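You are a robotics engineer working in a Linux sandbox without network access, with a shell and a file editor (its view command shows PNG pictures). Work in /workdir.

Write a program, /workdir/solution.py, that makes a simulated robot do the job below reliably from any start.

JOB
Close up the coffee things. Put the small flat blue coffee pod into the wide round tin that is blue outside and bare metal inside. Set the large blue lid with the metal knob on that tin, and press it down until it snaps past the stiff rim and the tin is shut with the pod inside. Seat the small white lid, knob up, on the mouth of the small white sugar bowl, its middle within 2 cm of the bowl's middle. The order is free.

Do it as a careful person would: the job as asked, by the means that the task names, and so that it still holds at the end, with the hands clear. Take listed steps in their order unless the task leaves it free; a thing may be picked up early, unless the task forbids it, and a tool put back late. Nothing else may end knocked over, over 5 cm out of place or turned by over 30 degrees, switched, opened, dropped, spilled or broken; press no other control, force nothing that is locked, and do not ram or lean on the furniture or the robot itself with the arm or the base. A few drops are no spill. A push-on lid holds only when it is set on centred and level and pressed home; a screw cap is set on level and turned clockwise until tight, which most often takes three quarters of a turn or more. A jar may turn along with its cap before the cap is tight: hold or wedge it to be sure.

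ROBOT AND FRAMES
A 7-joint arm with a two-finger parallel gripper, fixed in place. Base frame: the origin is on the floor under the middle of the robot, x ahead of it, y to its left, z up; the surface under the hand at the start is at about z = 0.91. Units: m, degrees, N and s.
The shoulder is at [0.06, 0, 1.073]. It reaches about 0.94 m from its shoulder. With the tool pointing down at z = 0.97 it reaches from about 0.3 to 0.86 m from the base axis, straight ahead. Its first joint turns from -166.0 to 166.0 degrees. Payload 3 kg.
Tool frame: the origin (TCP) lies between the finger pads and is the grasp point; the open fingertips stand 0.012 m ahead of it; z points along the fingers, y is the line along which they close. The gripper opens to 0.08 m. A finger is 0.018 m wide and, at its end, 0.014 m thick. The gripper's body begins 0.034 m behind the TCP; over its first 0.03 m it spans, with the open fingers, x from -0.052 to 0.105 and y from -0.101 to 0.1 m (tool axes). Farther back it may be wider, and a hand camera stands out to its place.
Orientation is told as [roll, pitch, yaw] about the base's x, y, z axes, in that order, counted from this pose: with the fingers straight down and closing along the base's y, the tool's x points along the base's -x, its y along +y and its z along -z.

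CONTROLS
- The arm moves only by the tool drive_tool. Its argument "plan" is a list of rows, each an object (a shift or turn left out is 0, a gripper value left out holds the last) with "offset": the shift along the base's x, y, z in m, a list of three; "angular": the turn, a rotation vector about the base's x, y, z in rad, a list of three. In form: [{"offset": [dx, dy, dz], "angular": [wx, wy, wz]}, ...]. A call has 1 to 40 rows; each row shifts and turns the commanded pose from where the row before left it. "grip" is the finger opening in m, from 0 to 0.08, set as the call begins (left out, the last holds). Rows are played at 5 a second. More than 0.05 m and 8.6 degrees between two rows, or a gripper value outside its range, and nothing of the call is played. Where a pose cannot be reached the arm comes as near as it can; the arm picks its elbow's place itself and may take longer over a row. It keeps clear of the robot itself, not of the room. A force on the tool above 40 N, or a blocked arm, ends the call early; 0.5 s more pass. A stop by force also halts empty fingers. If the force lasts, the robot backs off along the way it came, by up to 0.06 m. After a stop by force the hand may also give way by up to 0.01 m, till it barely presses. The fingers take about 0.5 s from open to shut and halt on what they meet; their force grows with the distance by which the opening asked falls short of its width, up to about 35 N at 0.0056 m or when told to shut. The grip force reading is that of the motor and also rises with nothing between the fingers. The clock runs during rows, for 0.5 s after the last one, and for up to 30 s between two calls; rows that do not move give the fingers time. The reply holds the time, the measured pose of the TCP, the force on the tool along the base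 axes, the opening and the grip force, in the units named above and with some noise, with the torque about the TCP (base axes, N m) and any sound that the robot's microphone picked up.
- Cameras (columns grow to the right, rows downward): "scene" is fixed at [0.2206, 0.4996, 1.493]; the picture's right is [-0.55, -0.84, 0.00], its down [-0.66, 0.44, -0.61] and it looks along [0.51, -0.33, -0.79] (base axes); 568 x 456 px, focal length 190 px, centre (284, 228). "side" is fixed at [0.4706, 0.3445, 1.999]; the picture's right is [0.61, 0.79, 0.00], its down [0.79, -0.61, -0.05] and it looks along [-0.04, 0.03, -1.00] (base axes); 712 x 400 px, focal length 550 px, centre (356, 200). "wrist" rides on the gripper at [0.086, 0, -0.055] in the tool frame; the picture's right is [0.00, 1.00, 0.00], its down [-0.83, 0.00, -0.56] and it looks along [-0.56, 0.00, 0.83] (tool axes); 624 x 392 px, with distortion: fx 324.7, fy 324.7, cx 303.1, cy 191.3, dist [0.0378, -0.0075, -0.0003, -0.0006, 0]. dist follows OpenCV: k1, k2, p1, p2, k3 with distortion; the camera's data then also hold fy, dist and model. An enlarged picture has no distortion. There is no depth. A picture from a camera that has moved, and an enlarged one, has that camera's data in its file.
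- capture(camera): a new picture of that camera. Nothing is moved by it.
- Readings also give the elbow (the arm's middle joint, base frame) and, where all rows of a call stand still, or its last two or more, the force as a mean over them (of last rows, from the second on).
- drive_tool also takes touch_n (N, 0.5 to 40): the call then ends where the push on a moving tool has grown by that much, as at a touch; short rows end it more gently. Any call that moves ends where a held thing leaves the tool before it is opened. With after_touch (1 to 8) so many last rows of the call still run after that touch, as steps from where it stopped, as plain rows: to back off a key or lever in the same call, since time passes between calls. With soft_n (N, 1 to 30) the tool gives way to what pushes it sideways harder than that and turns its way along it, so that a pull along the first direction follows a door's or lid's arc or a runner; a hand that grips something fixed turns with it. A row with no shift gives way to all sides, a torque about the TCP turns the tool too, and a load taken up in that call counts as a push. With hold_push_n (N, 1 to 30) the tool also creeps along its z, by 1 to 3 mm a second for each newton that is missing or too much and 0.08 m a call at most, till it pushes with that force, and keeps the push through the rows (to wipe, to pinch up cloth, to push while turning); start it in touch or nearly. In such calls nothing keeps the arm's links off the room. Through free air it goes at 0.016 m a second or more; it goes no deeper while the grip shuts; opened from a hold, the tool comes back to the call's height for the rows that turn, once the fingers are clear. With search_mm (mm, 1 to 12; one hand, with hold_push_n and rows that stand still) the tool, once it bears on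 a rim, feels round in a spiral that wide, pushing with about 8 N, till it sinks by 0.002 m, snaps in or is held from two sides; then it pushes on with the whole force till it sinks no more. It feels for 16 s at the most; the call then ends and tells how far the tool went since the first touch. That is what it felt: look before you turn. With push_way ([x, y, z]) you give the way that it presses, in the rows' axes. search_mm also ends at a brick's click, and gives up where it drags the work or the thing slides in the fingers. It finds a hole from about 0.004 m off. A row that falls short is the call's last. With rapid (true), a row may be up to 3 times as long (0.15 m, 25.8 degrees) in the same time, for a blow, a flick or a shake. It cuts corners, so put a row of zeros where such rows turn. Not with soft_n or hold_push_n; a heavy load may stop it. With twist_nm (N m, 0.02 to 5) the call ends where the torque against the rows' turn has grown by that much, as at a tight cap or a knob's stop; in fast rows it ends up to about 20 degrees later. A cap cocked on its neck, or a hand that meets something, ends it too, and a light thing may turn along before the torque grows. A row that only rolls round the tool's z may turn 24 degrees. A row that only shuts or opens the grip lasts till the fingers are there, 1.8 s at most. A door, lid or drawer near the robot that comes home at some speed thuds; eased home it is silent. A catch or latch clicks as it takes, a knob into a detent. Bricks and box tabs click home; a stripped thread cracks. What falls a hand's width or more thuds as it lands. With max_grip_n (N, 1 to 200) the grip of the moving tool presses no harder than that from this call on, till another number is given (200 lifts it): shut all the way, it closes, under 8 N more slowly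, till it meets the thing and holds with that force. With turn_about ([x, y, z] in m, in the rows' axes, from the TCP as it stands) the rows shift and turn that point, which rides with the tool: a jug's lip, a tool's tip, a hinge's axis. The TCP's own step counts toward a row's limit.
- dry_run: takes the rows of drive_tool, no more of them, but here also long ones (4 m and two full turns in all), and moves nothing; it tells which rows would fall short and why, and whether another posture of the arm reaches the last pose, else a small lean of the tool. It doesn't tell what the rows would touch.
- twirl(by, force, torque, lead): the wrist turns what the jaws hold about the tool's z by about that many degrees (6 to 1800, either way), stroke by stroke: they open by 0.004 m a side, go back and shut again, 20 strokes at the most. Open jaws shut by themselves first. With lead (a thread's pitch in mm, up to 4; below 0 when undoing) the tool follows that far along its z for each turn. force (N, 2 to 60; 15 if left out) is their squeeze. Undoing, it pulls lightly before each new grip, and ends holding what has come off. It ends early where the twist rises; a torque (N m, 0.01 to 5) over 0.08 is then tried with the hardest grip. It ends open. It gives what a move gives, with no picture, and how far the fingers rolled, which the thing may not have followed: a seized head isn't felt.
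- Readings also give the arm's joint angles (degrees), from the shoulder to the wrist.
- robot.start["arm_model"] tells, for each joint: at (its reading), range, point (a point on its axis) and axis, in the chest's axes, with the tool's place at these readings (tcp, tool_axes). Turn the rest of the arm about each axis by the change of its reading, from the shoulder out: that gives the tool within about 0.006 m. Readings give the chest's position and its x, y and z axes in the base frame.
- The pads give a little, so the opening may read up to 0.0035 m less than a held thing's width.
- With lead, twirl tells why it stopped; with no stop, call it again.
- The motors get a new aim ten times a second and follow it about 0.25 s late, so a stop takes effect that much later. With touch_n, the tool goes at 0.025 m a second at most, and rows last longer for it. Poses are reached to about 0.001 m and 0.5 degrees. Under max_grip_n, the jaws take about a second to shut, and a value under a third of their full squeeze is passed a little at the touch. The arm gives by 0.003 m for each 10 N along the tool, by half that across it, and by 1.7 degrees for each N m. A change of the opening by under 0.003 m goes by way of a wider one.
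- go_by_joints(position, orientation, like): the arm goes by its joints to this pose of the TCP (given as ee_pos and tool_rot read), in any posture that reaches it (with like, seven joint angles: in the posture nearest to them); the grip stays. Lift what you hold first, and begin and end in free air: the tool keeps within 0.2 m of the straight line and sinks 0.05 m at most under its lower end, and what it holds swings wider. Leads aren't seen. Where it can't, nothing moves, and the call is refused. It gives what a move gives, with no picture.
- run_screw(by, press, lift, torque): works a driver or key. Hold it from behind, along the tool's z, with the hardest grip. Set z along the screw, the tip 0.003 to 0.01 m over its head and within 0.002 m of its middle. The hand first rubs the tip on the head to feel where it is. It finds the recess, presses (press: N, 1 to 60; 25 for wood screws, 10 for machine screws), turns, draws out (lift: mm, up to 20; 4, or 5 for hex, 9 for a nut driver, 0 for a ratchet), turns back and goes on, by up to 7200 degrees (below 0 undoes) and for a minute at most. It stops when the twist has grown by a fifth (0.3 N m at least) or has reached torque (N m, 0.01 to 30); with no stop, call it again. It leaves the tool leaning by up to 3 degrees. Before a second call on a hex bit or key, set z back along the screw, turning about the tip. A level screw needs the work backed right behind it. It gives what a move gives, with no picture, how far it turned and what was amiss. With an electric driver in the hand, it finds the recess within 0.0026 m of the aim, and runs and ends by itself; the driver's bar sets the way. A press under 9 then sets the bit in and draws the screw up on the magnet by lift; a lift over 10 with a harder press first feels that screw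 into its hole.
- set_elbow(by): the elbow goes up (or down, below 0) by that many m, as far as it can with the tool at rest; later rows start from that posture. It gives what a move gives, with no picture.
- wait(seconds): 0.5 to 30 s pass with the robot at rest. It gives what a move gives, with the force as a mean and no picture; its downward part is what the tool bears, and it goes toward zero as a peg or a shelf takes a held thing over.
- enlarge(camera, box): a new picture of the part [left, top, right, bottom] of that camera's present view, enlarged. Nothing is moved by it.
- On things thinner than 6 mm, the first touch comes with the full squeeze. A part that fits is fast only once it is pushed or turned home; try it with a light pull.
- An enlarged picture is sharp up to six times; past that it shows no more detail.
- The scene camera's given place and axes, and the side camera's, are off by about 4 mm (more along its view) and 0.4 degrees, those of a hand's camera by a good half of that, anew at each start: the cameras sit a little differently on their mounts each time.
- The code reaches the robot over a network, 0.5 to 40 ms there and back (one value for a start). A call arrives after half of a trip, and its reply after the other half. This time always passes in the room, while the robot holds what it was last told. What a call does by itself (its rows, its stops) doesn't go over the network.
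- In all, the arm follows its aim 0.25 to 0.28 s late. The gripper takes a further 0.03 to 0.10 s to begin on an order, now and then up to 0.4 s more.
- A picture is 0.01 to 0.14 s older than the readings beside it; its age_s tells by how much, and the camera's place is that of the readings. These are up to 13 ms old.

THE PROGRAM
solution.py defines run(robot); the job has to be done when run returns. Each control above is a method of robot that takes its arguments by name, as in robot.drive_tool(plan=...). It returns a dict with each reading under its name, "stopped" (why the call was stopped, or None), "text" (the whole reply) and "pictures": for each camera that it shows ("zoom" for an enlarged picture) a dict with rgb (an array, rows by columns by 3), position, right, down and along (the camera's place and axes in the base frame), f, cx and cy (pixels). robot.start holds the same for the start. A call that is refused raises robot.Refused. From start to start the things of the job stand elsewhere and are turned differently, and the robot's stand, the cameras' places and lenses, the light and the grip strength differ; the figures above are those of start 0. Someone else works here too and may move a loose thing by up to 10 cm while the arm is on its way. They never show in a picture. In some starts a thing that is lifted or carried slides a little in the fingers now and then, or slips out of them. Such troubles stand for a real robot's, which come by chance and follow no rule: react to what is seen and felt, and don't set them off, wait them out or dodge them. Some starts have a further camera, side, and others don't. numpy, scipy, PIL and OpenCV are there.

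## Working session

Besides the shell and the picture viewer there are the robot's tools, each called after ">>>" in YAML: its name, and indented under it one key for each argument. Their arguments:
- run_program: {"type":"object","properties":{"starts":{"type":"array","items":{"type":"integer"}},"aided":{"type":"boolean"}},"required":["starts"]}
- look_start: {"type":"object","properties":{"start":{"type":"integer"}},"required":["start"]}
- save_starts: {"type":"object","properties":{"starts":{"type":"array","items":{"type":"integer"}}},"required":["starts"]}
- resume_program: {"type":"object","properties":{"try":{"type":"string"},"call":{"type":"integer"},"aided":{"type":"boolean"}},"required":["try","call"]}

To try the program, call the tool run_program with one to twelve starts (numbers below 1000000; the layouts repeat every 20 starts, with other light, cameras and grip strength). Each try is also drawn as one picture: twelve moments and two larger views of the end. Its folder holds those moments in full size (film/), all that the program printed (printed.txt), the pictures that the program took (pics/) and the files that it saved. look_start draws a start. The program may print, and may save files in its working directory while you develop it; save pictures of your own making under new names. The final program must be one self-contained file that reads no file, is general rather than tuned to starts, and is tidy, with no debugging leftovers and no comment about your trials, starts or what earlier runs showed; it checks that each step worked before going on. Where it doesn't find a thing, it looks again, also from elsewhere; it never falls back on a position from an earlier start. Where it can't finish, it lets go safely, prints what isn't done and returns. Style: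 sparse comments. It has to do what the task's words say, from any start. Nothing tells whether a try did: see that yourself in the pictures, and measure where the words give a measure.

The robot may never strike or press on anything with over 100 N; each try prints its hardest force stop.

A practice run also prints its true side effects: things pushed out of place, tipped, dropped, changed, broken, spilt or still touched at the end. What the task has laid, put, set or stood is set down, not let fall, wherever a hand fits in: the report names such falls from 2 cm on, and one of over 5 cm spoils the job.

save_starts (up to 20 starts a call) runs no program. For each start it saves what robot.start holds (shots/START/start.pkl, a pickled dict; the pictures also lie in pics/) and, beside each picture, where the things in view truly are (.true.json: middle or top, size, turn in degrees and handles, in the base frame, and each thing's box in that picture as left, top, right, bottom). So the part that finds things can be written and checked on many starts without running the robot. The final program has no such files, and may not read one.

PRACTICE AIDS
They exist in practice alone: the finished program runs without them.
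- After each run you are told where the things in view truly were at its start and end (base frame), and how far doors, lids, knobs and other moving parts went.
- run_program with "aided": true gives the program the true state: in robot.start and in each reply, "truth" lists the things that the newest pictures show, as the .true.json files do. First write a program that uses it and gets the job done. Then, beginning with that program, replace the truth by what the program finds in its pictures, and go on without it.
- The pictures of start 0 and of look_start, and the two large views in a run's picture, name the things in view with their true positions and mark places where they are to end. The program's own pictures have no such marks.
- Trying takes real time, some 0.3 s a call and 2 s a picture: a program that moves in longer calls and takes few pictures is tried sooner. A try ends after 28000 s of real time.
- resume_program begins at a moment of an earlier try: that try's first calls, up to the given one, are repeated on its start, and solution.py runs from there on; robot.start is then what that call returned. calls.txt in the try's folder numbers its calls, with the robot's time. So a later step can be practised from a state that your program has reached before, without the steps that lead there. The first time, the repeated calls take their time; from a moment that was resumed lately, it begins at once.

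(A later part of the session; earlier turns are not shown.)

```bash
cd /workdir && cat src/c_job.py
```

```text
FINGERTIP = 0.012
PALM = 0.034
GRIP_HEIGHT = {POD: 0.0136, BLUE_LID: 0.032, WHITE_LID: 0.0315}
GRIP_WIDTH = {POD: 0.041, BLUE_LID: 0.020, WHITE_LID: 0.019}
OPENING = {kind: width + 0.021 for kind, width in GRIP_WIDTH.items()}
SEAT = {BLUE_LID: 0.070, WHITE_LID: 0.058}  # a lid's foot over the counter, once in place
SUNK = {BLUE_LID: 0.008, WHITE_LID: 0.0035}  # the least by which it is then under the rim
PLATE = {BLUE_LID: 0.0186, WHITE_LID: 0.0157}  # its height beside the knob
VESSEL = {POD: TIN, BLUE_LID: TIN, WHITE_LID: BOWL}
LOOK_FROM = {POD: 0.23, TIN: 0.33, BLUE_LID: 0.28, BOWL: 0.22, WHITE_LID: 0.22}

# The underside of the gripper's body and of its camera, in the tool frame.
HAND = np.array([(x, y, -PALM) for x in (-0.03, 0, 0.03) for y in np.linspace(-0.103, 0.103, 11)]
                + [(x, y, -0.043) for x in (-0.053, 0.06, 0.083, 0.106) for y in (-0.024, 0, 0.024)])


def finger_corners(width, side, pad=0.004):
    return np.array([(x, side * (width / 2 + y), z) for x in (-0.009 - pad, 0.009 + pad)
                     for y, z in ((-pad, FINGERTIP + pad), (0.014 + pad, FINGERTIP + pad),
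                                  (-pad, -0.04), (0.03 + pad, -0.04))])


def strain(places):
    """How far places lie outside the ring round the shoulder in which the arm works freely."""
    return np.maximum(np.abs(apart(places, SHOULDER) - 0.515) - 0.215, 0)


class Eyes:
    """Finds the things and keeps their poses."""

    def __init__(self, robot, arm):
        self.robot, self.arm = robot, arm
        self.level = 0.91
        self.mount = np.zeros(6)
        self.height_doubt = 0.03
        self.poses = {}
        self.last_view = None
        pictures = robot.start["pictures"]
        self.fixed = {name: View(picture) for name, picture in pictures.items() if name != "wrist"}
        wrist, axes = pictures["wrist"], tool_axes(arm.pose)
        self.camera = (wrist["position"] - arm.pose[:3]) @ axes
        self.gaze = (0.99 * np.asarray(wrist["along"]) - 0.14 * np.asarray(wrist["down"])) @ axes

    @property
    def clear(self):
        return self.level + 0.135

    def look(self, hidden=()):
        fingers = [on_tool(finger_corners(self.arm.width, side), self.arm.pose) for side in (-1, 1)]
        picture = self.robot.capture(camera="wrist")["pictures"]["wrist"]
        self.last_view = View(picture, self.mount, fingers + list(hidden))
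        return self.last_view

    def look_at(self, point, distance, turn=0.0, pitch=15.0):
        """Aims the hand camera at a point, as steeply as the arm's reach allows."""
        self.arm.straighten(self.clear)
        for lean in (0, 10, 20, 30, 40, -12):
            pose = np.array([0, 0, 0, -lean * np.sin(np.radians(turn)), pitch - lean * np.cos(np.radians(turn)),
                             bearing(point) + turn])
            pose[:3] = point[:3] - on_tool(self.camera + distance * self.gaze, pose)
            path = self.arm.swing(at_height(pose, max(pose[2], self.clear)), self.clear)
            if self.arm.reaches(path):
                self.arm.move(path + [path[-1]], grip=0.08)
                return self.look()
        return None

    def look_at_thing(self, kind, pose, turn=0.0, pitch=15.0):
        return self.look_at(pose[:3] + UP * HEIGHT[kind] / 2, LOOK_FROM[kind], turn, pitch)

    def look_round(self, kind):
        sides = ((-85, -10), (0, -15), (85, -10), (175, 15))
        views = [self.look_at_thing(kind, self.poses[kind], turn, pitch) for turn, pitch in sides]
        return [view for view in views if view]

    def best_place(self, views, kind, centre=SHOULDER, span=0.9, level=None):
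        found = [s for s in (detect(view, kind, level or self.level, centre, span) for view in views) if s]
        return max(found, key=lambda s: s.support).pose if found else None

    def fixed_views(self, centre, span):
        """Enlarged pictures of a part of the counter from the cameras in the room."""
        views, arm = [], self.arm.bulk()
        for name, view in self.fixed.items():
            pixels = view.project(RING * span + np.r_[centre[:2], self.level])
            size = view.open.shape[::-1]
            low, high = np.clip(pixels.min(0) - 15, 0, size), np.clip(pixels.max(0) + 15, 0, size)
            if min(high - low) > 30:
                box = [int(v) for v in (*low, *high)]
                views.append(View(self.robot.enlarge(camera=name, box=box)["pictures"]["zoom"], hidden=arm))
        return views

    def middle(self):
        return np.median(list(self.poses.values()), 0) if self.poses else self.arm.pose

    def moved(self, handled):
        """The other things in whose place the room's cameras show bare counter; new places are noted."""
        views, moved = self.fixed_views(self.middle(), 0.45), []
        for kind, pose in self.poses.items():
            top = np.array([RING * r + UP * OUTLINE[kind][-1][1] for r in np.linspace(0.005, RADIUS[kind] - 0.022, 5)])
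            samples = [view.sample(view.project(placed(top, pose))) for view in views]
            if kind not in (handled, POD) and any(np.mean(is_wood(rgb) & seen) > 0.1 for rgb, seen in samples):
                moved.append(kind)
                place = self.best_place(views, kind, pose, 0.13, pose[2])
                if place is not None:
                    self.poses[kind] = place
        return moved

    def on_counter(self, kind):
        return self.poses[kind][2] < self.level + 0.003

    def leads(self, kind):
        """Places where the thing may be, from ever wider searches."""
        if kind in self.poses:
            yield self.poses[kind]
        centre = self.poses.get(kind, self.middle())
        for span in (0.3, 0.6):
            yield self.best_place(self.fixed_views(centre, span), kind, centre, span)
        for turn in (0, 35, -35, 70, -70, -105):
            angle = np.radians(np.clip(bearing(centre) + turn, -80, 80))
            for radius, pitch in ((0.45, 15), (0.72, 0)):
                point = np.array([radius * np.cos(angle), radius * np.sin(angle), self.level])
                view = self.look_at(point, 0.47, pitch=pitch)
                if view:
                    yield self.best_place([view], kind)

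    def recognise(self, view, kind, near):
        """The pose of the thing, if the view shows it standing on the counter."""
        seen = detect(view, kind, self.level, near, 0.2, ANY_HEIGHT)
        if not seen or abs(seen.pose[2] - self.level) > self.height_doubt * (2.5 if kind == POD else 1):
            return None
        ray = seen.pose[:3] + UP * max(OUTLINE[kind])[1] - view.origin
        return np.r_[seen.pose[:3] + ray * (self.level - seen.pose[2]) / ray[2], 0, 0]

    def locate(self, kind):
        for pose in self.leads(kind):
            for _ in range(3):
                view = None if pose is None else self.look_at_thing(kind, pose)
                if view is None:
                    break
                aim, pose = pose, self.recognise(view, kind, pose)
                if pose is not None and apart(aim, pose) < 0.035:
                    self.poses[kind] = pose
                    return pose
        raise Trouble(f"the {kind} is not to be found")

    def perched(self, kind):
        """Looks whether a lid lies tilted or on another thing, and notes its pose."""
        near = self.poses[kind]
        view = self.look_at_thing(kind, near)
        flat = view and self.recognise(view, kind, near)
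        if flat is not None:
            self.poses[kind] = flat
        elif view:
            views = [view] + self.look_round(kind)
            tilts = np.vstack([[0, 0], 0.45 * RING[::12, :2]])
            found = [fit(views, kind, np.r_[guess[:3], tilt], 0.3 * RADIUS[kind], ANY_POSE)
                     for height in (0.02, 0.05, 0.07, 0.09)
                     for guess in candidates(view, kind, self.level + height, near, 0.13, 2) for tilt in tilts]
            found = [s for s in found if s.match > 0.6 and s.support > 0.3 and looks_right(view, kind, s.pose)]
            if found:
                self.poses[kind] = max(found, key=lambda s: s.support).pose
        return not self.on_counter(kind)

    def confirm(self, kind, hidden=(), within=0.004):
        """Makes sure that the hand camera shows the thing where it should be."""
        seen = fit([self.look(hidden)], kind, self.poses[kind], 1.5 * within)
        if seen.match < 0.4 or apart(seen.pose, self.poses[kind]) > within:
            raise Trouble(f"the {kind} is not where it should be")

    def tin_floor(self, view):
        """The areas of the tin's floor on which a view shows blue, and on which it shows wood."""
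        floor = np.array([RING * r for r in np.arange(0.003, 0.092, 0.002)])
        middle = self.poses[TIN][:3] + UP * HEIGHT[POD]
        rgb, seen = view.sample(view.project(middle + floor))
        eye = view.origin - middle
        at_mouth = floor + (eye - floor) * (HEIGHT[TIN] - HEIGHT[POD]) / eye[2]
        areas = seen * (apart(at_mouth, UP) < 0.092) * apart(floor, UP) * 0.002 * TURN[1]
        return areas[warmth(rgb) < -0.2].sum(), areas[is_wood(rgb)].sum()

    def pod_in_tin(self, view):
        blue, wood = np.array(self.tin_floor(view)) / (np.pi * RADIUS[POD] ** 2)
        return 0.15 < blue < 2 and wood < 0.5

    def confirm_tin(self, hidden):
        """As confirm, from close over the tin, where its rim may have no contrast."""
        view = self.look(hidden)
        seen = fit([view], TIN, self.poses[TIN], 0.008)
        if sum(self.tin_floor(view)) > 0.0004 or seen.support > 0.25 and apart(seen.pose, self.poses[TIN]) > 0.004:
            raise Trouble("the tin is not where it should be")

    def survey(self):
        for kind in OUTLINE:
            pose = self.best_place(self.fixed.values(), kind)
            if pose is not None:
                self.poses[kind] = pose
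        views = []
        for kind in (TIN, BLUE_LID, POD, BOWL, WHITE_LID):
            try:
                self.locate(kind)
                views.append(self.last_view)
                last = kind
            except Trouble as trouble:
                self.poses.pop(kind, None)
                print(trouble)
        if not views:
            raise Trouble("none of the things is to be found")
        for _ in range(2):
            if self.calibrate(views + self.look_round(last)):
                return
            self.locate(last)
            views = [self.last_view]
        raise Trouble("the hand camera's views do not agree")

    def calibrate(self, views):
        """Finds the hand camera's mounting error and the counter's height from views on all sides."""
        starts, edges = [], []
        for kind, pose in self.poses.items():
            seen = [(view, fit([view], kind, pose, freedom=ANY_HEIGHT)) for view in views]
            seen = [(view, s) for view, s in seen if s.match > 0.7 and s.support > 0.45
                    and np.linalg.norm(s.pose - pose) < 0.025 and looks_right(view, kind, s.pose)]
            if len(seen) > 1:
                edges += [(len(starts), trace(view, kind, s.pose, 2.5)) for view, s in seen]
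                starts.append(pose[:2])
        if len({id(e.view) for _, e in edges}) < 4:
            return False

        def misfits(x):
            places = x[7:].reshape(-1, 3)
            return [e.misfit(np.r_[places[i, :2], x[6], 0, 0], x[:6]) + 100 * places[i, 2] for i, e in edges]

        def residuals(x):
            return np.concatenate(misfits(x) + [x[:6] / 0.004, x[9::3] / 0.001])

        start = np.r_[self.mount, self.level, np.c_[starts, np.zeros(len(starts))].ravel()]
        x = least_squares(residuals, start, loss="soft_l1", f_scale=0.5, x_scale=1e-3, max_nfev=25).x
        if np.percentile([np.median(np.abs(m)) for m in misfits(x)], 75) > 0.8:
            return False
        self.mount, self.level, self.height_doubt = x[:6], x[6], 0.008
        for pose in self.poses.values():
            pose[2] = self.level
        return True


@dataclass
class Hold:
    """A thing in the fingers: the tool's lean from its axis, its foot's place from the TCP, and how it looked."""
    kind: str
    lean: float
    aside: float
    hang: float
    view: View
    bias: float = 0.0


class Job:
    TRIES = 15
    ALARMS = 4  # restarts allowed for each kind of warning sign

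    def __init__(self, robot):
        self.arm = Arm(robot)
        self.eyes = Eyes(robot, self.arm)
        self.poses = self.eyes.poses
        self.setbacks = (Trouble, robot.Refused, cv2.error, np.linalg.LinAlgError)
        self.counter = None
        self.obstacles = []
        self.baulked = []
        self.failures = self.moves_seen = self.slides_seen = 0
        self.hold = None

    def begin(self):
        self.eyes.survey()
        rims = np.vstack([RING[:, :2] * RADIUS[kind] + pose[:2] for kind, pose in self.poses.items()])
        self.counter = cv2.convexHull(rims.astype(np.float32))

    def others(self, kind):
        """Place, radius and top of each thing that may be in the way."""
        return self.obstacles + [(pose, RADIUS[k], pose[2] + HEIGHT[k]) for k, pose in self.poses.items() if k != kind]

    def off_counter(self, places, margin):
        """How far places lie outside the stretch of counter that the things stood on."""
        inside = [cv2.pointPolygonTest(self.counter, (float(x), float(y)), True) for x, y in places]
        return np.maximum(margin - np.array(inside), 0)

    def room(self, kind, pose):
        """The gap between other things and the hand, open round this one."""
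        hand = on_tool(np.vstack([HAND] + [finger_corners(OPENING[kind], side, 0) for side in (-1, 1)]), pose)
        gaps = [np.maximum(apart(hand, place) - radius, hand[:, 2] - top).min()
                for place, radius, top in self.others(kind)]
        return min(gaps + [hand[:len(HAND), 2].min() - self.eyes.level])

    def grasps(self, kind, thing, leans, handy=0.0):
        """Tool poses that grip the thing, with their leans, the roomiest and plainest first."""
        ranked = []
        for lean, turn in product(leans, range(-90, 181, 10)):
            centre = placed(UP * (GRIP_HEIGHT[kind] + 0.0001 * abs(lean)), thing)
            yaw = bearing(centre) + turn
            x, y, z = Rotation.from_euler("z", -yaw, degrees=True).apply(upright(thing[3:])[:, 2])
            pose = np.r_[centre, -np.degrees(np.arcsin(y)), np.degrees(np.arctan2(x, z)) + lean, yaw]
            room = self.room(kind, pose)
            cost = abs(turn - handy) / 20000 + abs(lean - leans[0]) / 500
            cost += 30 * max(0.005 - room, 0) - min(room, 0.025)
            cost += 0.1 * sum(apart(pose, old) < 0.01 and np.all(np.abs(pose - old)[4:] < (6, 25))
                              for old in self.baulked)
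            ranked.append((cost, pose, lean))
        return [entry[1:] for entry in sorted(ranked, key=lambda entry: entry[0])]

    def approach(self, kind, leans):
        """Brings the open fingers round the thing, watching that it stays where it was."""
        arm, eyes = self.arm, self.eyes
        for grasp, lean in self.grasps(kind, self.poses[kind], leans):
            path = arm.swing(backed_off(grasp, 0.07), eyes.clear)
            if arm.reaches(path + [grasp]):
                break
        else:
            raise Trouble(f"the {kind} is out of reach")
        arm.move(path + [path[-1]], grip=OPENING[kind])
        if eyes.on_counter(kind):
            eyes.confirm(kind)
        if arm.feel(backed_off(grasp, 0.005), force=5, step=0.005):
            self.baulked.append(grasp)
            raise Trouble(f"the hand met something on its way to the {kind}")
        arm.settle(backed_off(grasp, 0.005))
        for other in eyes.moved(kind) if self.moves_seen < self.ALARMS else ():
            self.moves_seen += 1
            arm.rise(eyes.clear)
            if eyes.on_counter(other):
                eyes.locate(other)
            raise Trouble(f"the {other} has been moved")
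        if eyes.on_counter(kind):
            eyes.confirm(kind)
        return grasp, lean

    def pick(self, kind, wanted_lean=0):
        arm, eyes, thing = self.arm, self.eyes, self.poses[kind]
        grasp, lean = self.approach(kind, wanted_lean + np.array([0, -12, -24, 35]))
        if not arm.feel(grasp, step=0.001):
            arm.settle(grasp)
        arm.grip(0.0)
        if abs(arm.width - GRIP_WIDTH[kind]) > 0.004:
            self.poses[kind] = np.r_[thing[:2], eyes.level, 0, 0]
            self.let_go(kind)
            raise Trouble(f"the fingers missed the {kind}")
        arm.held_width = arm.width
        aside, _, hang = (thing[:3] - arm.pose[:3]) @ tool_axes(arm.pose) @ upright([0, -np.radians(lean)])
        self.hold = Hold(kind, lean, aside, hang, eyes.look())
        if kind != POD:
            self.hold.bias = self.lid_slide(self.hold.view)
        arm.move([backed_off(arm.pose, 0.02)], 0.01)
        if lean != wanted_lean or not eyes.on_counter(kind):
            raise Trouble(f"the {kind} lay badly and is put down for a better grip")

    def pod_slide(self):
        """How far the pod has slid in the fingers since they closed."""
        before, now = self.hold.view, self.eyes.look()
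        top = placed(UP * HEIGHT[POD], self.held_pose())
        (u, v), scale = now.project(top).astype(int), now.scale(top)
        wide, high, play = (int(scale * size) for size in (0.012, 0.009, 0.012))
        patch = before.rgb[v - high:v + high, u - wide:u + wide]
        around = now.rgb[v - high - play:v + high + 4, u - wide - 6:u + wide + 6]
        _, likeness, _, (_, line) = cv2.minMaxLoc(cv2.matchTemplate(around, patch, cv2.TM_CCOEFF_NORMED))
        return (play - line) / (0.85 * scale) if likeness > 0.3 else 0.0

    def held_pose(self, slide=0.0):
        axes = tool_axes(self.arm.pose) @ upright([0, -np.radians(self.hold.lean)])
        tilt = np.cross(UP, -axes[:, 2])[:2] / np.sinc(np.arccos(np.clip(-axes[2, 2], -1, 1)) / np.pi)
        return np.r_[self.arm.pose[:3] + axes @ [self.hold.aside, 0, self.hold.hang + slide], tilt]

    def held_bulk(self):
        """The space that the held thing may fill, so that it can be left out of a view."""
        rings = [RING * (RADIUS[self.hold.kind] + 0.003) + UP * h for h in (-0.005, 0.013)]
        return [placed(np.vstack(rings), self.held_pose())]

    def lid_slide(self, view):
        """How far the view shows the held lid to have slid down in the fingers."""
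        freedom = (self.held_pose(0.005) - self.held_pose())[None]
        seen = max((fit([view], self.hold.kind, self.held_pose(slide), 0.005, freedom) for slide in (0, 0.005, 0.01)),
                   key=lambda s: s.match)
        return self.held_pose()[2] - seen.pose[2] - self.hold.bias if seen.match > 0.4 else 0.0

    def route(self, goal):
        """A low path for the held thing that goes round other things where it can, else over them."""
        start, hold = self.arm.pose, self.hold
        share = np.linspace(0, 1, int(max(apart(start, goal) / 0.025, abs(goal[5] - start[5]) / 12)) + 2)[:, None]
        way = goal[:2] - start[:2]
        across = np.array([-way[1], way[0]]) / (np.linalg.norm(way) + 1e-6)
        others = self.others(hold.kind)

        def bent(bend):
            return start[:2] + share * way + bend * np.sin(np.pi * share) * across

        def cost(bend):
            places = bent(bend)
            over = sum(np.clip(radius + RADIUS[hold.kind] + 0.03 - apart(places, place), 0, 0.05).sum()
                       for place, radius, _ in others if min(apart(place, goal), apart(place, start)) > radius)
            return abs(bend) / 4 + over + 2 * np.sum(self.off_counter(places, 0.015) + strain(places))

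        places = bent(min(np.linspace(-0.14, 0.14, 15), key=cost))
        path = np.c_[places, 0 * places, 0 * share + hold.lean, start[5] + share * (goal[5] - start[5])]
        hands = np.array([on_tool(HAND, pose) for pose in path])
        z = np.full(len(path), self.eyes.level + hold.hang + 0.02)
        for place, radius, top in others:
            z = np.maximum(z, (apart(places, place) < radius + RADIUS[hold.kind] + 0.02) * (top + hold.hang + 0.022))
            z = np.maximum(z, np.max((apart(hands, place) < radius + 0.02) * (top - hands[..., 2] + 0.015), 1))
        path[:, 2] = np.max([z, np.r_[z[1:], goal[2]], np.r_[z[0], z[:-1]]], 0)
        return list(path)

    def let_go(self, kind):
        self.hold = None
        self.arm.grip(GRIP_WIDTH[kind] + 0.008 if kind == POD else OPENING[kind])

    def free_places(self):
        """Tool poses that stand the held thing on a free part of the counter, the nearest first."""
        here, kind = self.arm.pose, self.hold.kind
        places = here[:2] + np.mgrid[-0.36:0.37:0.015, -0.36:0.37:0.015].reshape(2, -1).T
        cost = apart(places, here) + 10 * (self.off_counter(places, RADIUS[kind]) + strain(places))
        for place, radius, _ in self.others(kind):
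            cost += 30 * np.maximum(radius + max(RADIUS[kind] + 0.025, 0.07) - apart(places, place), 0)
        for place in places[np.argsort(cost)[:30]]:
            thing = np.r_[place, self.eyes.level, 0, 0]
            for pose, _ in self.grasps(kind, thing, [self.hold.lean], here[5] - bearing(here))[:9:3]:
                if self.room(kind, pose) > 0.005:
                    yield pose

    def put_down(self):
        arm, kind = self.arm, self.hold.kind
        self.eyes.moved(kind)
        for goal in self.free_places():
            path = [at_height(pose, max(pose[2], arm.pose[2])) for pose in self.route(goal)]
            if arm.reaches(path + [goal]):
                break
        else:
            raise Trouble(f"there is no room to put the {kind} down")
        arm.move(path, 0.03)
        touched = arm.feel(raised(goal, 0.008), step=0.005) or arm.feel(raised(goal, -0.008), step=0.001)
        if not touched or arm.pose[2] - goal[2] > 0.012 + 0.15 * RADIUS[kind]:
            self.obstacles.append((goal, 0.03, arm.pose[2] - self.hold.hang))
            raise Trouble(f"there is no free counter under the {kind}")
        self.poses[kind] = np.r_[goal[:2], self.eyes.level, 0, 0]
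        self.let_go(kind)

    def dips(self):
        """Tool poses low in the tin. The hand is wider than the tin, so it leans and dips one end in."""
        tin = self.poses[TIN]
        first = 1 if bearing(self.poses.get(BLUE_LID, tin)) < bearing(tin) else -1
        for turn, side in product((20, 40, 0, 60, 80), (first, -first)):
            yaw = bearing(tin) - side * turn
            offset = Rotation.from_euler("z", yaw, degrees=True).apply([-0.012, side * 0.040, 0.034])
            yield np.r_[tin[:3] + offset, side * 22, 8, yaw]

    def stow_pod(self):
        self.eyes.locate(TIN)
        if not (self.failures and self.eyes.pod_in_tin(self.eyes.last_view)):
            self.lay_pod()
            if not self.eyes.pod_in_tin(self.eyes.look()):
                raise Trouble("the pod does not show in the tin")
        self.poses.pop(POD, None)

    def lay_pod(self):
        arm, eyes = self.arm, self.eyes
        for dip in self.dips():
            over = at_height(dip, eyes.clear)
            if arm.reaches(arm.swing(over, eyes.clear) + [dip]):
                break
        else:
            raise Trouble("the tin is out of reach")
        eyes.locate(POD)
        self.pick(POD)
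        path = self.route(over)
        low = next(i for i, pose in enumerate(path) if pose[2] > eyes.level + HEIGHT[TIN])
        arm.move(path[:low], 0.04)
        if self.slides_seen < self.ALARMS and self.pod_slide() > 0.002:
            self.slides_seen += 1
            raise Trouble("the pod has slid in the fingers")
        for pose, share in zip(path[low:], np.linspace(0, 1, len(path) - low)):
            pose[3:5] = share * over[3:5]
            pose[2] = max(pose[2], over[2] - 0.015 * (1 - share))
        arm.move(path[low:], 0.045)
        eyes.confirm_tin(self.held_bulk())
        arm.move([raised(dip, 0.025)], 0.03)
        if arm.feel(dip, step=0.005) and arm.pose[2] > dip[2] + 0.015:
            raise Trouble("the hand does not get into the tin")
        self.poses[POD] = np.r_[dip[:2], eyes.level, 0, 0]
        self.let_go(POD)
        arm.move([over, over], 0.02)

    def take_lid(self, kind):
        """Carries a lid to just over its vessel and gives the middle of that one's rim."""
        arm, eyes = self.arm, self.eyes
        if self.failures and kind in self.poses and eyes.perched(kind):
            self.pick(kind)
        rim = eyes.locate(VESSEL[kind])[:3] + UP * HEIGHT[VESSEL[kind]]
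        lean = 0 if spare_reach(np.r_[rim + 0.065 * UP, 0, 0, 0]) > 0 else -12
        eyes.locate(kind)
        self.pick(kind, lean)
        for turn in (arm.pose[5] - bearing(arm.pose), 0, 90, -80, 170):
            path = self.route(np.r_[rim + UP * (self.hold.hang + 0.022), 0, lean, bearing(rim) + turn])
            if arm.reaches(path + [raised(path[-1], -0.04)]):
                arm.move(path + [path[-1]], 0.035)
                return rim
        raise Trouble(f"the {VESSEL[kind]} is out of reach")

    def lower_lid(self, rim):
        """Lowers the held lid until it bears; if it has not sunk past the rim, again a little to one side."""
        arm, hold = self.arm, self.hold
        for shift in np.vstack([np.zeros(3), 0.0025 * RING[[0, 36, 12, 48, 24, 60]]]):
            over = np.r_[rim, 0, 0, arm.pose[5]]
            slide = max(self.lid_slide(self.eyes.look()), 0)
            over = np.r_[on_tool(shift - [hold.aside, 0, hold.hang + slide + 0.009], over), 0, hold.lean, over[5]]
            if not arm.feel(over, force=4, step=0.005):
                arm.settle(over, 0.0005)
                if not arm.feel(raised(over, -0.03 - slide), force=4):
                    break
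                foot = self.held_pose(max(self.lid_slide(self.eyes.look()), 0))
                if foot[2] < rim[2] - SUNK[hold.kind]:
                    self.poses[hold.kind] = np.r_[foot[:2], self.eyes.level + SEAT[hold.kind], 0, 0]
                    return
            arm.rise(arm.pose[2] + 0.02)
        arm.rise(rim[2] + hold.hang + 0.022)
        raise Trouble(f"the {hold.kind} does not go on the {VESSEL[hold.kind]}")

    def press(self, kind, force):
        """Presses a lid with a fingertip on either side of its knob and tells how proud it stands."""
        arm, plate = self.arm, self.poses[kind][2] + PLATE[kind]
        above = at_height(arm.pose, plate + FINGERTIP + 0.014)
        arm.move([above], 0.01)
        if not arm.feel(raised(above, -0.02 - 0.0007 * force), force):
            raise Trouble(f"the {kind} is not under the fingers")
        tips = on_tool(np.vstack([finger_corners(arm.width, side, 0) for side in (-1, 1)]), arm.pose)
        arm.move([above], 0.01)
        return tips[:, 2].min() - plate

    def check_lid(self, kind):
        seat = self.poses[kind]
        view = self.eyes.look_at_thing(kind, seat, pitch=25)
        seen = view and detect(view, kind, seat[2], seat, 0.03)
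        if not seen or apart(seen.pose, self.poses[VESSEL[kind]]) > 0.012:
            raise Trouble(f"the {kind} does not show on the {VESSEL[kind]}")

    def shut_tin(self):
        self.lower_lid(self.take_lid(BLUE_LID))
        self.arm.feel(raised(self.arm.pose, -0.02), force=15, step=0.005)
        self.let_go(BLUE_LID)
        if not any(self.press(BLUE_LID, force) < 0.0045 and self.arm.snapped for force in (18, 30)):
            raise Trouble("the blue lid has not snapped shut")
        self.check_lid(BLUE_LID)
        del self.poses[TIN]  # the lid now stands for both

    def cover_bowl(self):
        rim = self.take_lid(WHITE_LID)
        self.eyes.confirm(BOWL, self.held_bulk())
        self.lower_lid(rim)
        self.let_go(WHITE_LID)
        if self.press(WHITE_LID, 3) > 0.0022:
            raise Trouble("the white lid stands proud of its seat")
        self.check_lid(WHITE_LID)

    def free_hand(self, anywhere):
        arm, hold = self.arm, self.hold
        if hold and not arm.held_width:
            self.poses[hold.kind] = np.r_[arm.pose[:2], self.eyes.level, 0, 0]
            self.hold = None
        elif hold and anywhere:
            arm.feel(at_height(arm.pose, self.eyes.level + hold.hang - 0.008), step=0.003)
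            self.poses[hold.kind] = self.held_pose()
            self.let_go(hold.kind)
        elif hold:
            if abs(arm.pose[3]) > 10:
                arm.rise(self.eyes.clear)
            self.put_down()
        arm.rise(self.eyes.clear)

    def recover(self):
        """Sets down what the hand holds and lifts it clear."""
        for anywhere in (False, False, False, True, True):
            try:
                return self.free_hand(anywhere)
            except self.setbacks as trouble:
                print(f"Freeing the hand: {trouble}")

    def manage(self, step):
        for attempt in range(self.TRIES):
            self.failures = attempt
            try:
                step()
                return True
            except self.setbacks as trouble:
                print(f"Setback: {trouble}")
                self.recover()
        return False


def run(robot):
    job = Job(robot)
    ready = job.manage(job.begin)
    stowed = ready and job.manage(job.stow_pod)
    shut = stowed and job.manage(job.shut_tin)
    covered = ready and job.manage(job.cover_bowl)
    for part, done in (("pod in the tin", stowed), ("tin shut", shut), ("lid on the sugar bowl", covered)):
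        print(f"{'Done' if done else 'NOT done'}: {part}")
```

```bash
cd /workdir && cat src/b_arm.py && cat build.sh && cat src/z_dev.py
```

```text
SHOULDER = np.array([0.06, 0.0, 1.073])
WRIST_BACK, WRIST_ASIDE, ARM_LENGTH = 0.207, 0.088, 0.714


class Trouble(Exception):
    """A step did not work."""


def tool_axes(pose):
    """A tool pose is x, y, z, roll, pitch, yaw."""
    return Rotation.from_euler("xyz", pose[3:], degrees=True).as_matrix() @ np.diag([-1.0, 1.0, -1.0])


def on_tool(points, pose):
    return points @ tool_axes(pose).T + pose[:3]


def bearing(point):
    return np.degrees(np.arctan2(point[1], point[0]))


def apart(a, b):
    return np.linalg.norm(np.asarray(a)[..., :2] - np.asarray(b)[..., :2], axis=-1)


def at_height(pose, z):
    return np.r_[pose[:2], z, pose[3:]]


def raised(pose, rise):
    return at_height(pose, pose[2] + rise)


def backed_off(pose, gap):
    return np.r_[on_tool(-gap * UP, pose), pose[3:]]


def spare_reach(pose):
    """How much farther the wrist could go from the shoulder before the elbow is nearly straight."""
    along = tool_axes(pose)[:, 2]
    flange = pose[:3] - WRIST_BACK * along - SHOULDER
    return ARM_LENGTH - np.hypot(flange @ along, np.linalg.norm(np.cross(flange, along)) - WRIST_ASIDE)


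def row(here, there):
    turn = Rotation.from_matrix(tool_axes(there) @ tool_axes(here).T).as_rotvec()
    return {"offset": (there[:3] - here[:3]).tolist(), "angular": turn.tolist()}


class Arm:
    REST = {"offset": [0.0, 0.0, 0.0]}

    def __init__(self, robot):
        self.robot, self.reading = robot, robot.start
        self.held_width = None
        self.snapped = False

    @property
    def pose(self):
        pose = np.r_[self.reading["ee_pos"], self.reading["tool_rot"]]
        least = bearing(pose) - 135  # yaw counts on through the wrist's range, without a jump
        pose[5] = (pose[5] - least) % 360 + least
        return pose

    @property
    def width(self):
        return self.reading["grip_width"]

    def bulk(self):
        """Corners of the spaces that the forearm and the wrist fill."""
        ball = 0.06 * np.vstack([np.roll(RING[::9], axis, 1) for axis in range(3)])
        joints = [np.array(self.reading["elbow"]), *on_tool(np.outer([-WRIST_BACK - 0.05, -0.1], UP), self.pose)]
        return [np.vstack([a + ball, b + ball]) for a, b in zip(joints, joints[1:])]

    def call(self, control, **arguments):
        self.reading = getattr(self.robot, control)(**arguments)
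        heard = str(self.reading.get("heard", ""))
        if "snap" in heard or "pop" in heard:
            self.snapped = heard.rfind("snap") > heard.rfind("pop")
        if self.held_width and self.width < 0.7 * self.held_width:
            self.held_width = None
            raise Trouble("it slipped out of the fingers")

    def rows(self, path, step):
        poses = [self.pose]
        for there in path:
            change = there - poses[-1]
            count = max(np.linalg.norm(change[:3]) / step, np.abs(change[3:]).sum() / 8, 1)
            poses += list(np.linspace(poses[-1], there, int(np.ceil(count)) + 1)[1:])
        return list(map(row, poses, poses[1:]))

    def reaches(self, path):
        if min(map(spare_reach, path)) < 0:
            return False
        rows = list(map(row, [self.pose] + path, path))
        try:
            return "every row is in reach" in self.robot.dry_run(plan=rows)["text"]
        except self.robot.Refused:
            return False

    def play(self, rows, **options):
        """Plays rows and tells whether a touch ended them."""
        for first in range(0, len(rows), 40):
            self.call("drive_tool", plan=rows[first:first + 40], **options)
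            stopped = self.reading["stopped"]
            if stopped and "as much as was asked" in stopped:
                return True
            if stopped:
                raise Trouble(stopped)
            if "out of reach" in self.reading["text"]:
                raise Trouble("the arm fell short")
        return False

    def move(self, path, step=0.045, **options):
        if self.play(self.rows(path, step), **options):
            raise Trouble("the hand met something")

    def feel(self, pose, force=3.0, step=0.002):
        return self.play(self.rows([pose], step), touch_n=force)

    def settle(self, pose, within=0.0007):
        for _ in range(6):
            error = pose[:3] - self.pose[:3]
            if np.abs(error).max() < within:
                return
            self.move([np.r_[self.pose[:3] + 0.7 * error, self.pose[3:]]], 0.004)

    def rise(self, z):
        if self.pose[2] < z - 0.003:
            self.move([at_height(self.pose, z)], 0.03)

    def grip(self, width):
        self.held_width = None
        self.play([self.REST] * 3, grip=float(min(width, 0.08)))

    def swing(self, goal, clear):
        """A path round the base to the goal that crosses at or above the clear height."""
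        ends = [at_height(p, max(p[2], clear)) for p in (self.pose, goal)]
        count = max(apart(*ends) / 0.085, np.abs(ends[1] - ends[0])[3:].sum() / 23, 1)
        path = np.linspace(*ends, int(np.ceil(count)) + 1)
        radius, angle = np.linspace(*[(np.hypot(*p[:2]), np.radians(bearing(p))) for p in ends], len(path)).T
        path[:, 0], path[:, 1] = radius * np.cos(angle), radius * np.sin(angle)
        return list(path[int(self.pose[2] > clear - 0.005):]) + ([goal] if goal[2] < clear else [])

    def straighten(self, clear):
        """Brings an elbow that has wandered to one side back over the arm."""
        joints = self.reading["joint angles"]
        if abs(joints[2]) > 40:
            self.rise(clear + 0.06)
            like = [bearing(self.pose), joints[1], 0, joints[3], 0, joints[5], joints[6]]
            self.call("go_by_joints", position=self.reading["ee_pos"], orientation=self.reading["tool_rot"],
                      like=[float(angle) for angle in like])
#!/bin/bash
# build.sh final | dev [options: noside,lean,cock,drop,near]
cd /workdir; cat src/a_vision.py src/b_arm.py src/c_job.py > solution.py
if [ "$1" != final ]; then printf "\n_OPT = '%s'\n" "$2" >> solution.py; cat src/z_dev.py >> solution.py; fi
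python3 -c "import solution"


# ---- development wrapper
import pickle as _pk, time as _time, traceback as _tb
_N={'decaf pod':'pod','biscuit tin':'tin','lid':'blue lid','sugar bowl':'bowl','sugar bowl lid':'white lid'}
_T={}; _L=[]; _S={'t':0}
class _Spy:
    def __init__(s,r):
        s.r=r; s.start=dict(r.start); s.Refused=r.Refused; s.n=0; s.note(r.start)
        if 'noside' in _OPT: s.start['pictures']={k:v for k,v in r.start['pictures'].items() if k!='side'}
    def note(s,o):
        for t in o.get('truth',[]):
            if t['name'] in _N: _T[_N[t['name']]]=t
    def __getattr__(s,name):
        def f(**kw):
            o=getattr(s.r,name)(**kw); s.n+=1; s.note(o)
            known=('text','pictures','truth','chest axes','chest position','elbow','joint angles',"joints allow a turn about the tool's z of",'time_s','ee_pos','tool_rot','wrist_force','mean force','torque','grip_width','grasp_force','stopped')
            ex={k[:30]:str(v)[:110] for k,v in o.items() if k not in known}
            if 'ee_pos' in o:
                _S['t']=o['time_s']
                _L.append(f"  {s.n} {name[:5]} n{len(kw.get('plan',[]))} {({k:v for k,v in kw.items() if k!='plan'}) or ''} t{o['time_s']} {o['ee_pos']} {o['tool_rot']} F{o.get('mean force',o['wrist_force'])[2]} g{o['grip_width']} J{np.round(o['joint angles']).astype(int).tolist()} {ex or ''}".replace(', ',','))
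            elif name!='dry_run' or 'every row' not in o['text']: _L.append(f"  {s.n} {name} {o['text'][:110] if name=='dry_run' else ''}")
            return o
        return f
def _r(v,k=4):
    if isinstance(v,np.ndarray): return np.round(v,k).tolist()
    if isinstance(v,Sighting): return (_r(v.pose),round(float(v.match),2),round(float(v.support),2))
    if isinstance(v,(float,np.floating)): return round(float(v),k)
    return v if isinstance(v,(str,bool,int,np.bool_,type(None))) else '.'
def _err(kind,pose):
    if kind not in _T or pose is None: return ''
    return f"err{np.round((placed(UP*HEIGHT[kind]/2,pose)-_T[kind]['centre'])*1e3,1).tolist()} tilt {np.degrees(np.linalg.norm(pose[3:])):.1f}/{_T[kind].get('tilt')}"
def _wrap(cls,name):
    f=getattr(cls,name,None)
    if f is None: return
    def g(self,*a,**k):
        hk=self.hold.kind if getattr(self,'hold',None) else None
        try: o=f(self,*a,**k)
        except Trouble as e: _L.append(f"* t{_S['t']} {name}{[_r(x) for x in a if isinstance(x,str)]} TROUBLE {e}"); raise
        x=''
        if a and isinstance(a[0],str) and isinstance(o,np.ndarray) and len(o)==5: x=_err(a[0],o)
        if name=='lid_slide' and o is not None: x=hk+' '+_err(hk,self.held_pose(o))
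        if name=='perched': x=str(_r(self.poses[a[0]]))+_err(a[0],self.poses[a[0]])
        if name=='moved':
            if not o: return o
            x=' '.join(q+_err(q,p) for q in o for p in [self.poses[q]])
        if name=='tin_floor': x=str(np.round(np.array(o)*1e4,2))
        if name=='calibrate': x=f'{_r(self.mount*1e3,1)} {self.level:.4f}'
        if name=='pod_slide' and POD in _T: x=f"true {self.arm.pose[2]-_T[POD]['centre'][2]+0.005-self.hold.hang:.4f}"
        if name in('centre_lid','let_go','check_lid') and _T:
            kk=hk or a[0]; x=f"{[(_T[q]['centre'],_T[q].get('tilt')) for q in (kk,VESSEL[kk]) if q in _T]}"
        _L.append(f"* t{_S['t']} {name}{[_r(x) for x in a if isinstance(x,str)]} -> {_r(o)} {x}".replace(', ',',')); return o
    setattr(cls,name,g)
for _n in ('locate','calibrate','perched','moved','tin_floor','confirm','confirm_tin'): _wrap(Eyes,_n)
for _n in ('pick','pod_slide','lid_slide','press','lower_lid','let_go','stow_pod','shut_tin','press_home','cover_bowl','put_down','recover','check_lid'): _wrap(Job,_n)
_once=set()
def _first(k):
    if k in _once: return False
    _once.add(k); return True
if 'lean' in _OPT:
    _sr=spare_reach
    def spare_reach(p): return -1 if abs(p[5])+abs(p[4])+abs(p[3])==0 else _sr(p)
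if 'cock' in _OPT or 'drop' in _OPT:
    _ll=Job.lower_lid
    def _l2(self,rim):
        k=self.hold.kind
        if not _first(k): return _ll(self,rim)
        rs=np.random.RandomState(int(rim[0]*1e6)%99991)
        if 'cock' in _OPT:
            a=rs.uniform(0,6.28); d=rs.uniform(0.0035,0.007)*np.array([np.cos(a),np.sin(a),0])
        else:
            d=self.poses[k][:3]-rim; d[2]=0; d*=rs.uniform(0.2,1.3 if k==BLUE_LID else 0.7)*RADIUS[k]/np.linalg.norm(d)
        _L.append(f'* MISHAP {k} {_r(d)}')
        p=np.r_[rim+d+UP*(self.hold.hang+0.008),self.arm.pose[3:]]; self.arm.move([p],0.02); self.arm.settle(p)
        if 'cock' in _OPT:
            self.arm.feel(raised(p,-0.03),4); self.poses[k]=np.r_[rim[:2],self.eyes.level+SEAT[k],0,0]
        else:
            self.arm.grip(0.08); raise Trouble('dev mishap')
    Job.lower_lid=_l2
if 'near' in _OPT:
    _pk0=Job.pick
    def _p2(self,k,*a):
        _pk0(self,k,*a)
        if k!=BLUE_LID and _first(k):
            t=self.poses[TIN]; d=self.arm.pose[:2]-t[:2]; d/=np.linalg.norm(d)
            gap=np.random.RandomState(int(t[0]*1e6)%99991).uniform(0.008,0.03)
            place=np.r_[t[:2]+d*(RADIUS[TIN]+RADIUS[k]+gap),t[2],0,0]; _L.append(f'* MISHAP {k} gap {gap:.3f}')
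            self.put_down(); self.arm.rise(self.eyes.clear); self.eyes.locate(k); _pk0(self,k,35)
            self.free_places=lambda: (p for p,_ in self.grasps(k,place,[35]))
            self.put_down(); del self.free_places
            self.arm.move([backed_off(self.arm.pose,0.06)]); raise Trouble('dev mishap')
    Job.pick=_p2
if 'blind' in _OPT:
    _pk1=Job.pick; _loc=Eyes.locate; _mv=Eyes.moved; _B={'n':0,'on':False}
    def _loc2(self,k):
        p=_loc(self,k)
        if k==TIN and POD not in self.poses and self.height_doubt<0.01 and _first('b'):
            rs=np.random.RandomState(int(p[0]*1e6)%99991); a=rs.uniform(0,6.28); d=rs.uniform(0.03,0.1)*np.array([np.cos(a),np.sin(a)])
            p[:2]+=d; _L.append(f'* MISHAP tin believed off by {_r(d)}'); _B['on']=True
        elif k==TIN: _B['on']=False
        return p
    Eyes.locate=_loc2
    Eyes.moved=lambda self,k: [] if _B['on'] else _mv(self,k)
_run=run
def run(robot):
    t=_time.process_time()
    try: _run(_Spy(robot))
    except Exception: _L.append('* '+_tb.format_exc()); print(_tb.format_exc()[-600:])
    _L.append(f'* cpu {_time.process_time()-t:.1f}')
    open('log.txt','w').write('\n'.join(_L)+'\n')
_print=print
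def print(s):
    if not str(s).startswith('Done'): _print(s)
```

```bash
cd /workdir && ls runs | tail -12; for s in 31419 777001; do d=$(ls -d runs/*_start$s | tail -1); echo $d; cat $d/printed.txt; sed -n 1,200p $d/calls.txt | cut -c1-170 | awk 'NR>=38 && NR<=75'; done
```

```text
032_start31412
032_start31413
032_start31414
032_start31415
032_start31416
032_start31417
032_start31418
032_start31419
032_start777001
032_start777003
032_start777005
032_start777015
runs/032_start31419
Setback: the pod lay badly and is put down for a better grip
Setback: it slipped out of the fingers
Setback: it slipped out of the fingers
Setback: it slipped out of the fingers
Done: pod in the tin
Done: tin shut
Done: lid on the sugar bowl
38 40.5 s dry_run
39 45.2 s drive_tool
40 45.3 s capture
41 48.4 s drive_tool
42 49.1 s drive_tool
43 49.9 s drive_tool
44 49.9 s enlarge
45 49.9 s enlarge
46 50.0 s capture
47 51.7 s drive_tool
48 52.4 s drive_tool
49 53.8 s drive_tool
50 53.8 s capture
51 54.7 s drive_tool
52 54.8 s enlarge
53 54.8 s enlarge
54 54.8 s dry_run
55 55.8 s drive_tool
56 57.1 s drive_tool
57 59.6 s drive_tool
58 61.0 s drive_tool
59 62.5 s drive_tool
60 62.5 s dry_run
61 66.3 s drive_tool
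62 66.3 s capture
63 66.3 s dry_run
64 66.3 s dry_run
65 68.3 s drive_tool
66 68.3 s capture
67 68.4 s dry_run
68 72.5 s drive_tool
69 72.5 s capture
70 75.9 s drive_tool
71 76.6 s drive_tool
72 77.4 s drive_tool
73 77.4 s enlarge
74 77.4 s enlarge
75 77.5 s capture
runs/032_start777001
Setback: it slipped out of the fingers
Setback: the white lid is not where it should be
Done: pod in the tin
Done: tin shut
Done: lid on the sugar bowl
38 40.2 s drive_tool
39 40.2 s enlarge
40 40.2 s enlarge
41 40.2 s capture
42 42.0 s drive_tool
43 43.3 s drive_tool
44 43.3 s capture
45 44.3 s drive_tool
46 46.0 s drive_tool
47 46.0 s capture
48 48.6 s drive_tool
49 49.4 s drive_tool
50 49.4 s dry_run
51 50.9 s drive_tool
52 50.9 s capture
53 51.0 s dry_run
54 51.9 s drive_tool
55 51.9 s capture
56 51.9 s dry_run
57 54.3 s drive_tool
58 54.3 s capture
59 54.3 s dry_run
60 55.7 s drive_tool
61 55.7 s capture
62 58.8 s drive_tool
63 59.6 s drive_tool
64 60.3 s drive_tool
65 60.3 s enlarge
66 60.3 s enlarge
67 60.4 s capture
68 61.9 s drive_tool
69 63.2 s drive_tool
70 63.2 s capture
71 64.4 s drive_tool
72 64.4 s dry_run
73 68.3 s drive_tool
74 68.3 s capture
75 69.0 s drive_tool
```

```bash
cd /workdir && sed -n 1,60p src/a_vision.py; cat ed.py
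```

```text
"""Puts the pod into the tin, snaps the blue lid on the tin and seats the sugar bowl's lid."""
from dataclasses import dataclass
from itertools import product

import cv2
import numpy as np
from scipy.optimize import least_squares
from scipy.spatial.transform import Rotation

UP = np.array([0.0, 0.0, 1.0])
TURN = np.linspace(0, 2 * np.pi, 72, endpoint=False)
RING = np.c_[np.cos(TURN), np.sin(TURN), 0 * TURN]

POD, TIN, BLUE_LID, BOWL, WHITE_LID = "pod", "tin", "blue lid", "bowl", "white lid"

# The circles that bound each round thing in a picture: (radius, height over its foot).
OUTLINE = {
    POD: [(0.0217, 0.003), (0.0220, 0.005), (0.0190, 0.0095)],
    TIN: [(0.0978, 0.0015), (0.0983, 0.0842)],
    BLUE_LID: [(0.0997, 0.0), (0.1000, 0.0132), (0.0991, 0.0152)],
    BOWL: [(0.0299, 0.001), (0.0434, 0.028), (0.0446, 0.035), (0.0393, 0.0645)],
    WHITE_LID: [(0.0394, 0.0076), (0.0391, 0.0095)],
}
RADIUS = {POD: 0.021, TIN: 0.098, BLUE_LID: 0.101, BOWL: 0.045, WHITE_LID: 0.039}
HEIGHT = {POD: 0.010, TIN: 0.085, BLUE_LID: 0.034, BOWL: 0.065, WHITE_LID: 0.036}

# The ways in which a fit may change a pose, each row as long as a likely change.
ANY_POSE = np.diag([0.05, 0.05, 0.02, 0.2, 0.2])
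ANY_HEIGHT, ON_LEVEL = ANY_POSE[:3], ANY_POSE[:2]


def upright(tilt):
    return Rotation.from_rotvec([tilt[0], tilt[1], 0.0]).as_matrix()


def placed(points, pose):
    """Points of a thing whose pose is its foot's x, y, z and its tilts about x and y."""
    return points @ upright(pose[3:]).T + pose[:3]


class View:
    """A picture with its camera; mount is a shift and turn that corrects the camera's place."""

    def __init__(self, picture, mount=None, hidden=()):
        self.mount = np.zeros(6) if mount is None else mount
        self.origin = np.asarray(picture["position"], float)
        self.axes = np.array([picture[k] for k in ("right", "down", "along")], float)
        self.focal = np.array([picture["f"], picture.get("fy", picture["f"])], float)
        self.centre = np.array([picture["cx"], picture["cy"]], float) - 0.5
        self.dist = np.asarray(picture.get("dist", np.zeros(5)), float)
        self.rgb = cv2.GaussianBlur(np.asarray(picture["rgb"], np.float32), (0, 0), 0.7)
        self.open = np.ones(self.rgb.shape[:2], np.float32)
        for corners in hidden:
            cv2.fillConvexPoly(self.open, cv2.convexHull(self.project(corners).astype(np.int32)), 0)

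    def local(self, points, mount=None):
        mount = self.mount if mount is None else mount
        local = (points - self.origin) @ self.axes.T
        return local + mount[:3] + np.cross(mount[3:], local)

class F:
    def __init__(s,p): s.p='/workdir/src/'+p; s.c=open(s.p).read()
    def rep(s,a,b):
        assert s.c.count(a)==1,(a,s.c.count(a)); s.c=s.c.replace(a,b); open(s.p,'w').write(s.c)
    def sub(s,a,b,new):
        i=s.c.index(a); j=s.c.index(b,i); s.c=s.c[:i]+new+s.c[j:]; open(s.p,'w').write(s.c)
A,B,C,Z=F('a_vision.py'),F('b_arm.py'),F('c_job.py'),F('z_dev.py')
```

```bash
cd /workdir && sed -n 76,100p runs/032_start31419/calls.txt | tr '\n' ';'; echo; ls runs/032_start31419 runs/032_start31419/pics | head -70 | tr '\n' ' '
```

```text
76 79.0 s drive_tool;77 79.7 s drive_tool;78 81.1 s drive_tool;79 81.1 s capture;80 82.2 s drive_tool;81 83.8 s drive_tool;82 83.8 s capture;83 87.8 s drive_tool;84 87.8 s dry_run;85 89.8 s drive_tool;86 89.8 s capture;87 89.8 s dry_run;88 90.8 s drive_tool;89 90.8 s capture;90 90.8 s dry_run;91 93.0 s drive_tool;92 93.0 s capture;93 93.0 s dry_run;94 94.4 s drive_tool;95 94.4 s capture;96 97.7 s drive_tool;97 98.5 s drive_tool;98 98.5 s enlarge;99 98.5 s enlarge;100 98.5 s capture;
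runs/032_start31419: calls.txt film film.png pics printed.txt solution.py  runs/032_start31419/pics: 000_scene.json 000_scene.png 000_side.json 000_side.png 000_wrist.json 000_wrist.png 005_wrist.json 005_wrist.png 008_wrist.json 008_wrist.png 012_wrist.json 012_wrist.png 015_wrist.json 015_wrist.png 018_wrist.json 018_wrist.png 022_wrist.json 022_wrist.png 025_wrist.json 025_wrist.png 029_wrist.json 029_wrist.png 035_wrist.json 035_wrist.png 039_wrist.json 039_wrist.png 043_wrist.json 043_wrist.png 047_wrist.json 047_wrist.png 051_zoom.json 051_zoom.png 052_zoom.json 052_zoom.png 053_wrist.json 053_wrist.png 058_wrist.json 058_wrist.png 060_zoom.json 060_zoom.png 061_zoom.json 061_zoom.png 072_wrist.json 072_wrist.png 077_wrist.json 077_wrist.png 080_wrist.json 080_wrist.png 085_zoom.json 085_zoom.png 086_zoom.json 086_zoom.png 087_wrist.json 087_wrist.png 092_wrist.json 092_wrist.png 095_wrist.json 095_wrist.png 100_wrist.json 100_wrist.png 103_wrist.json 
```

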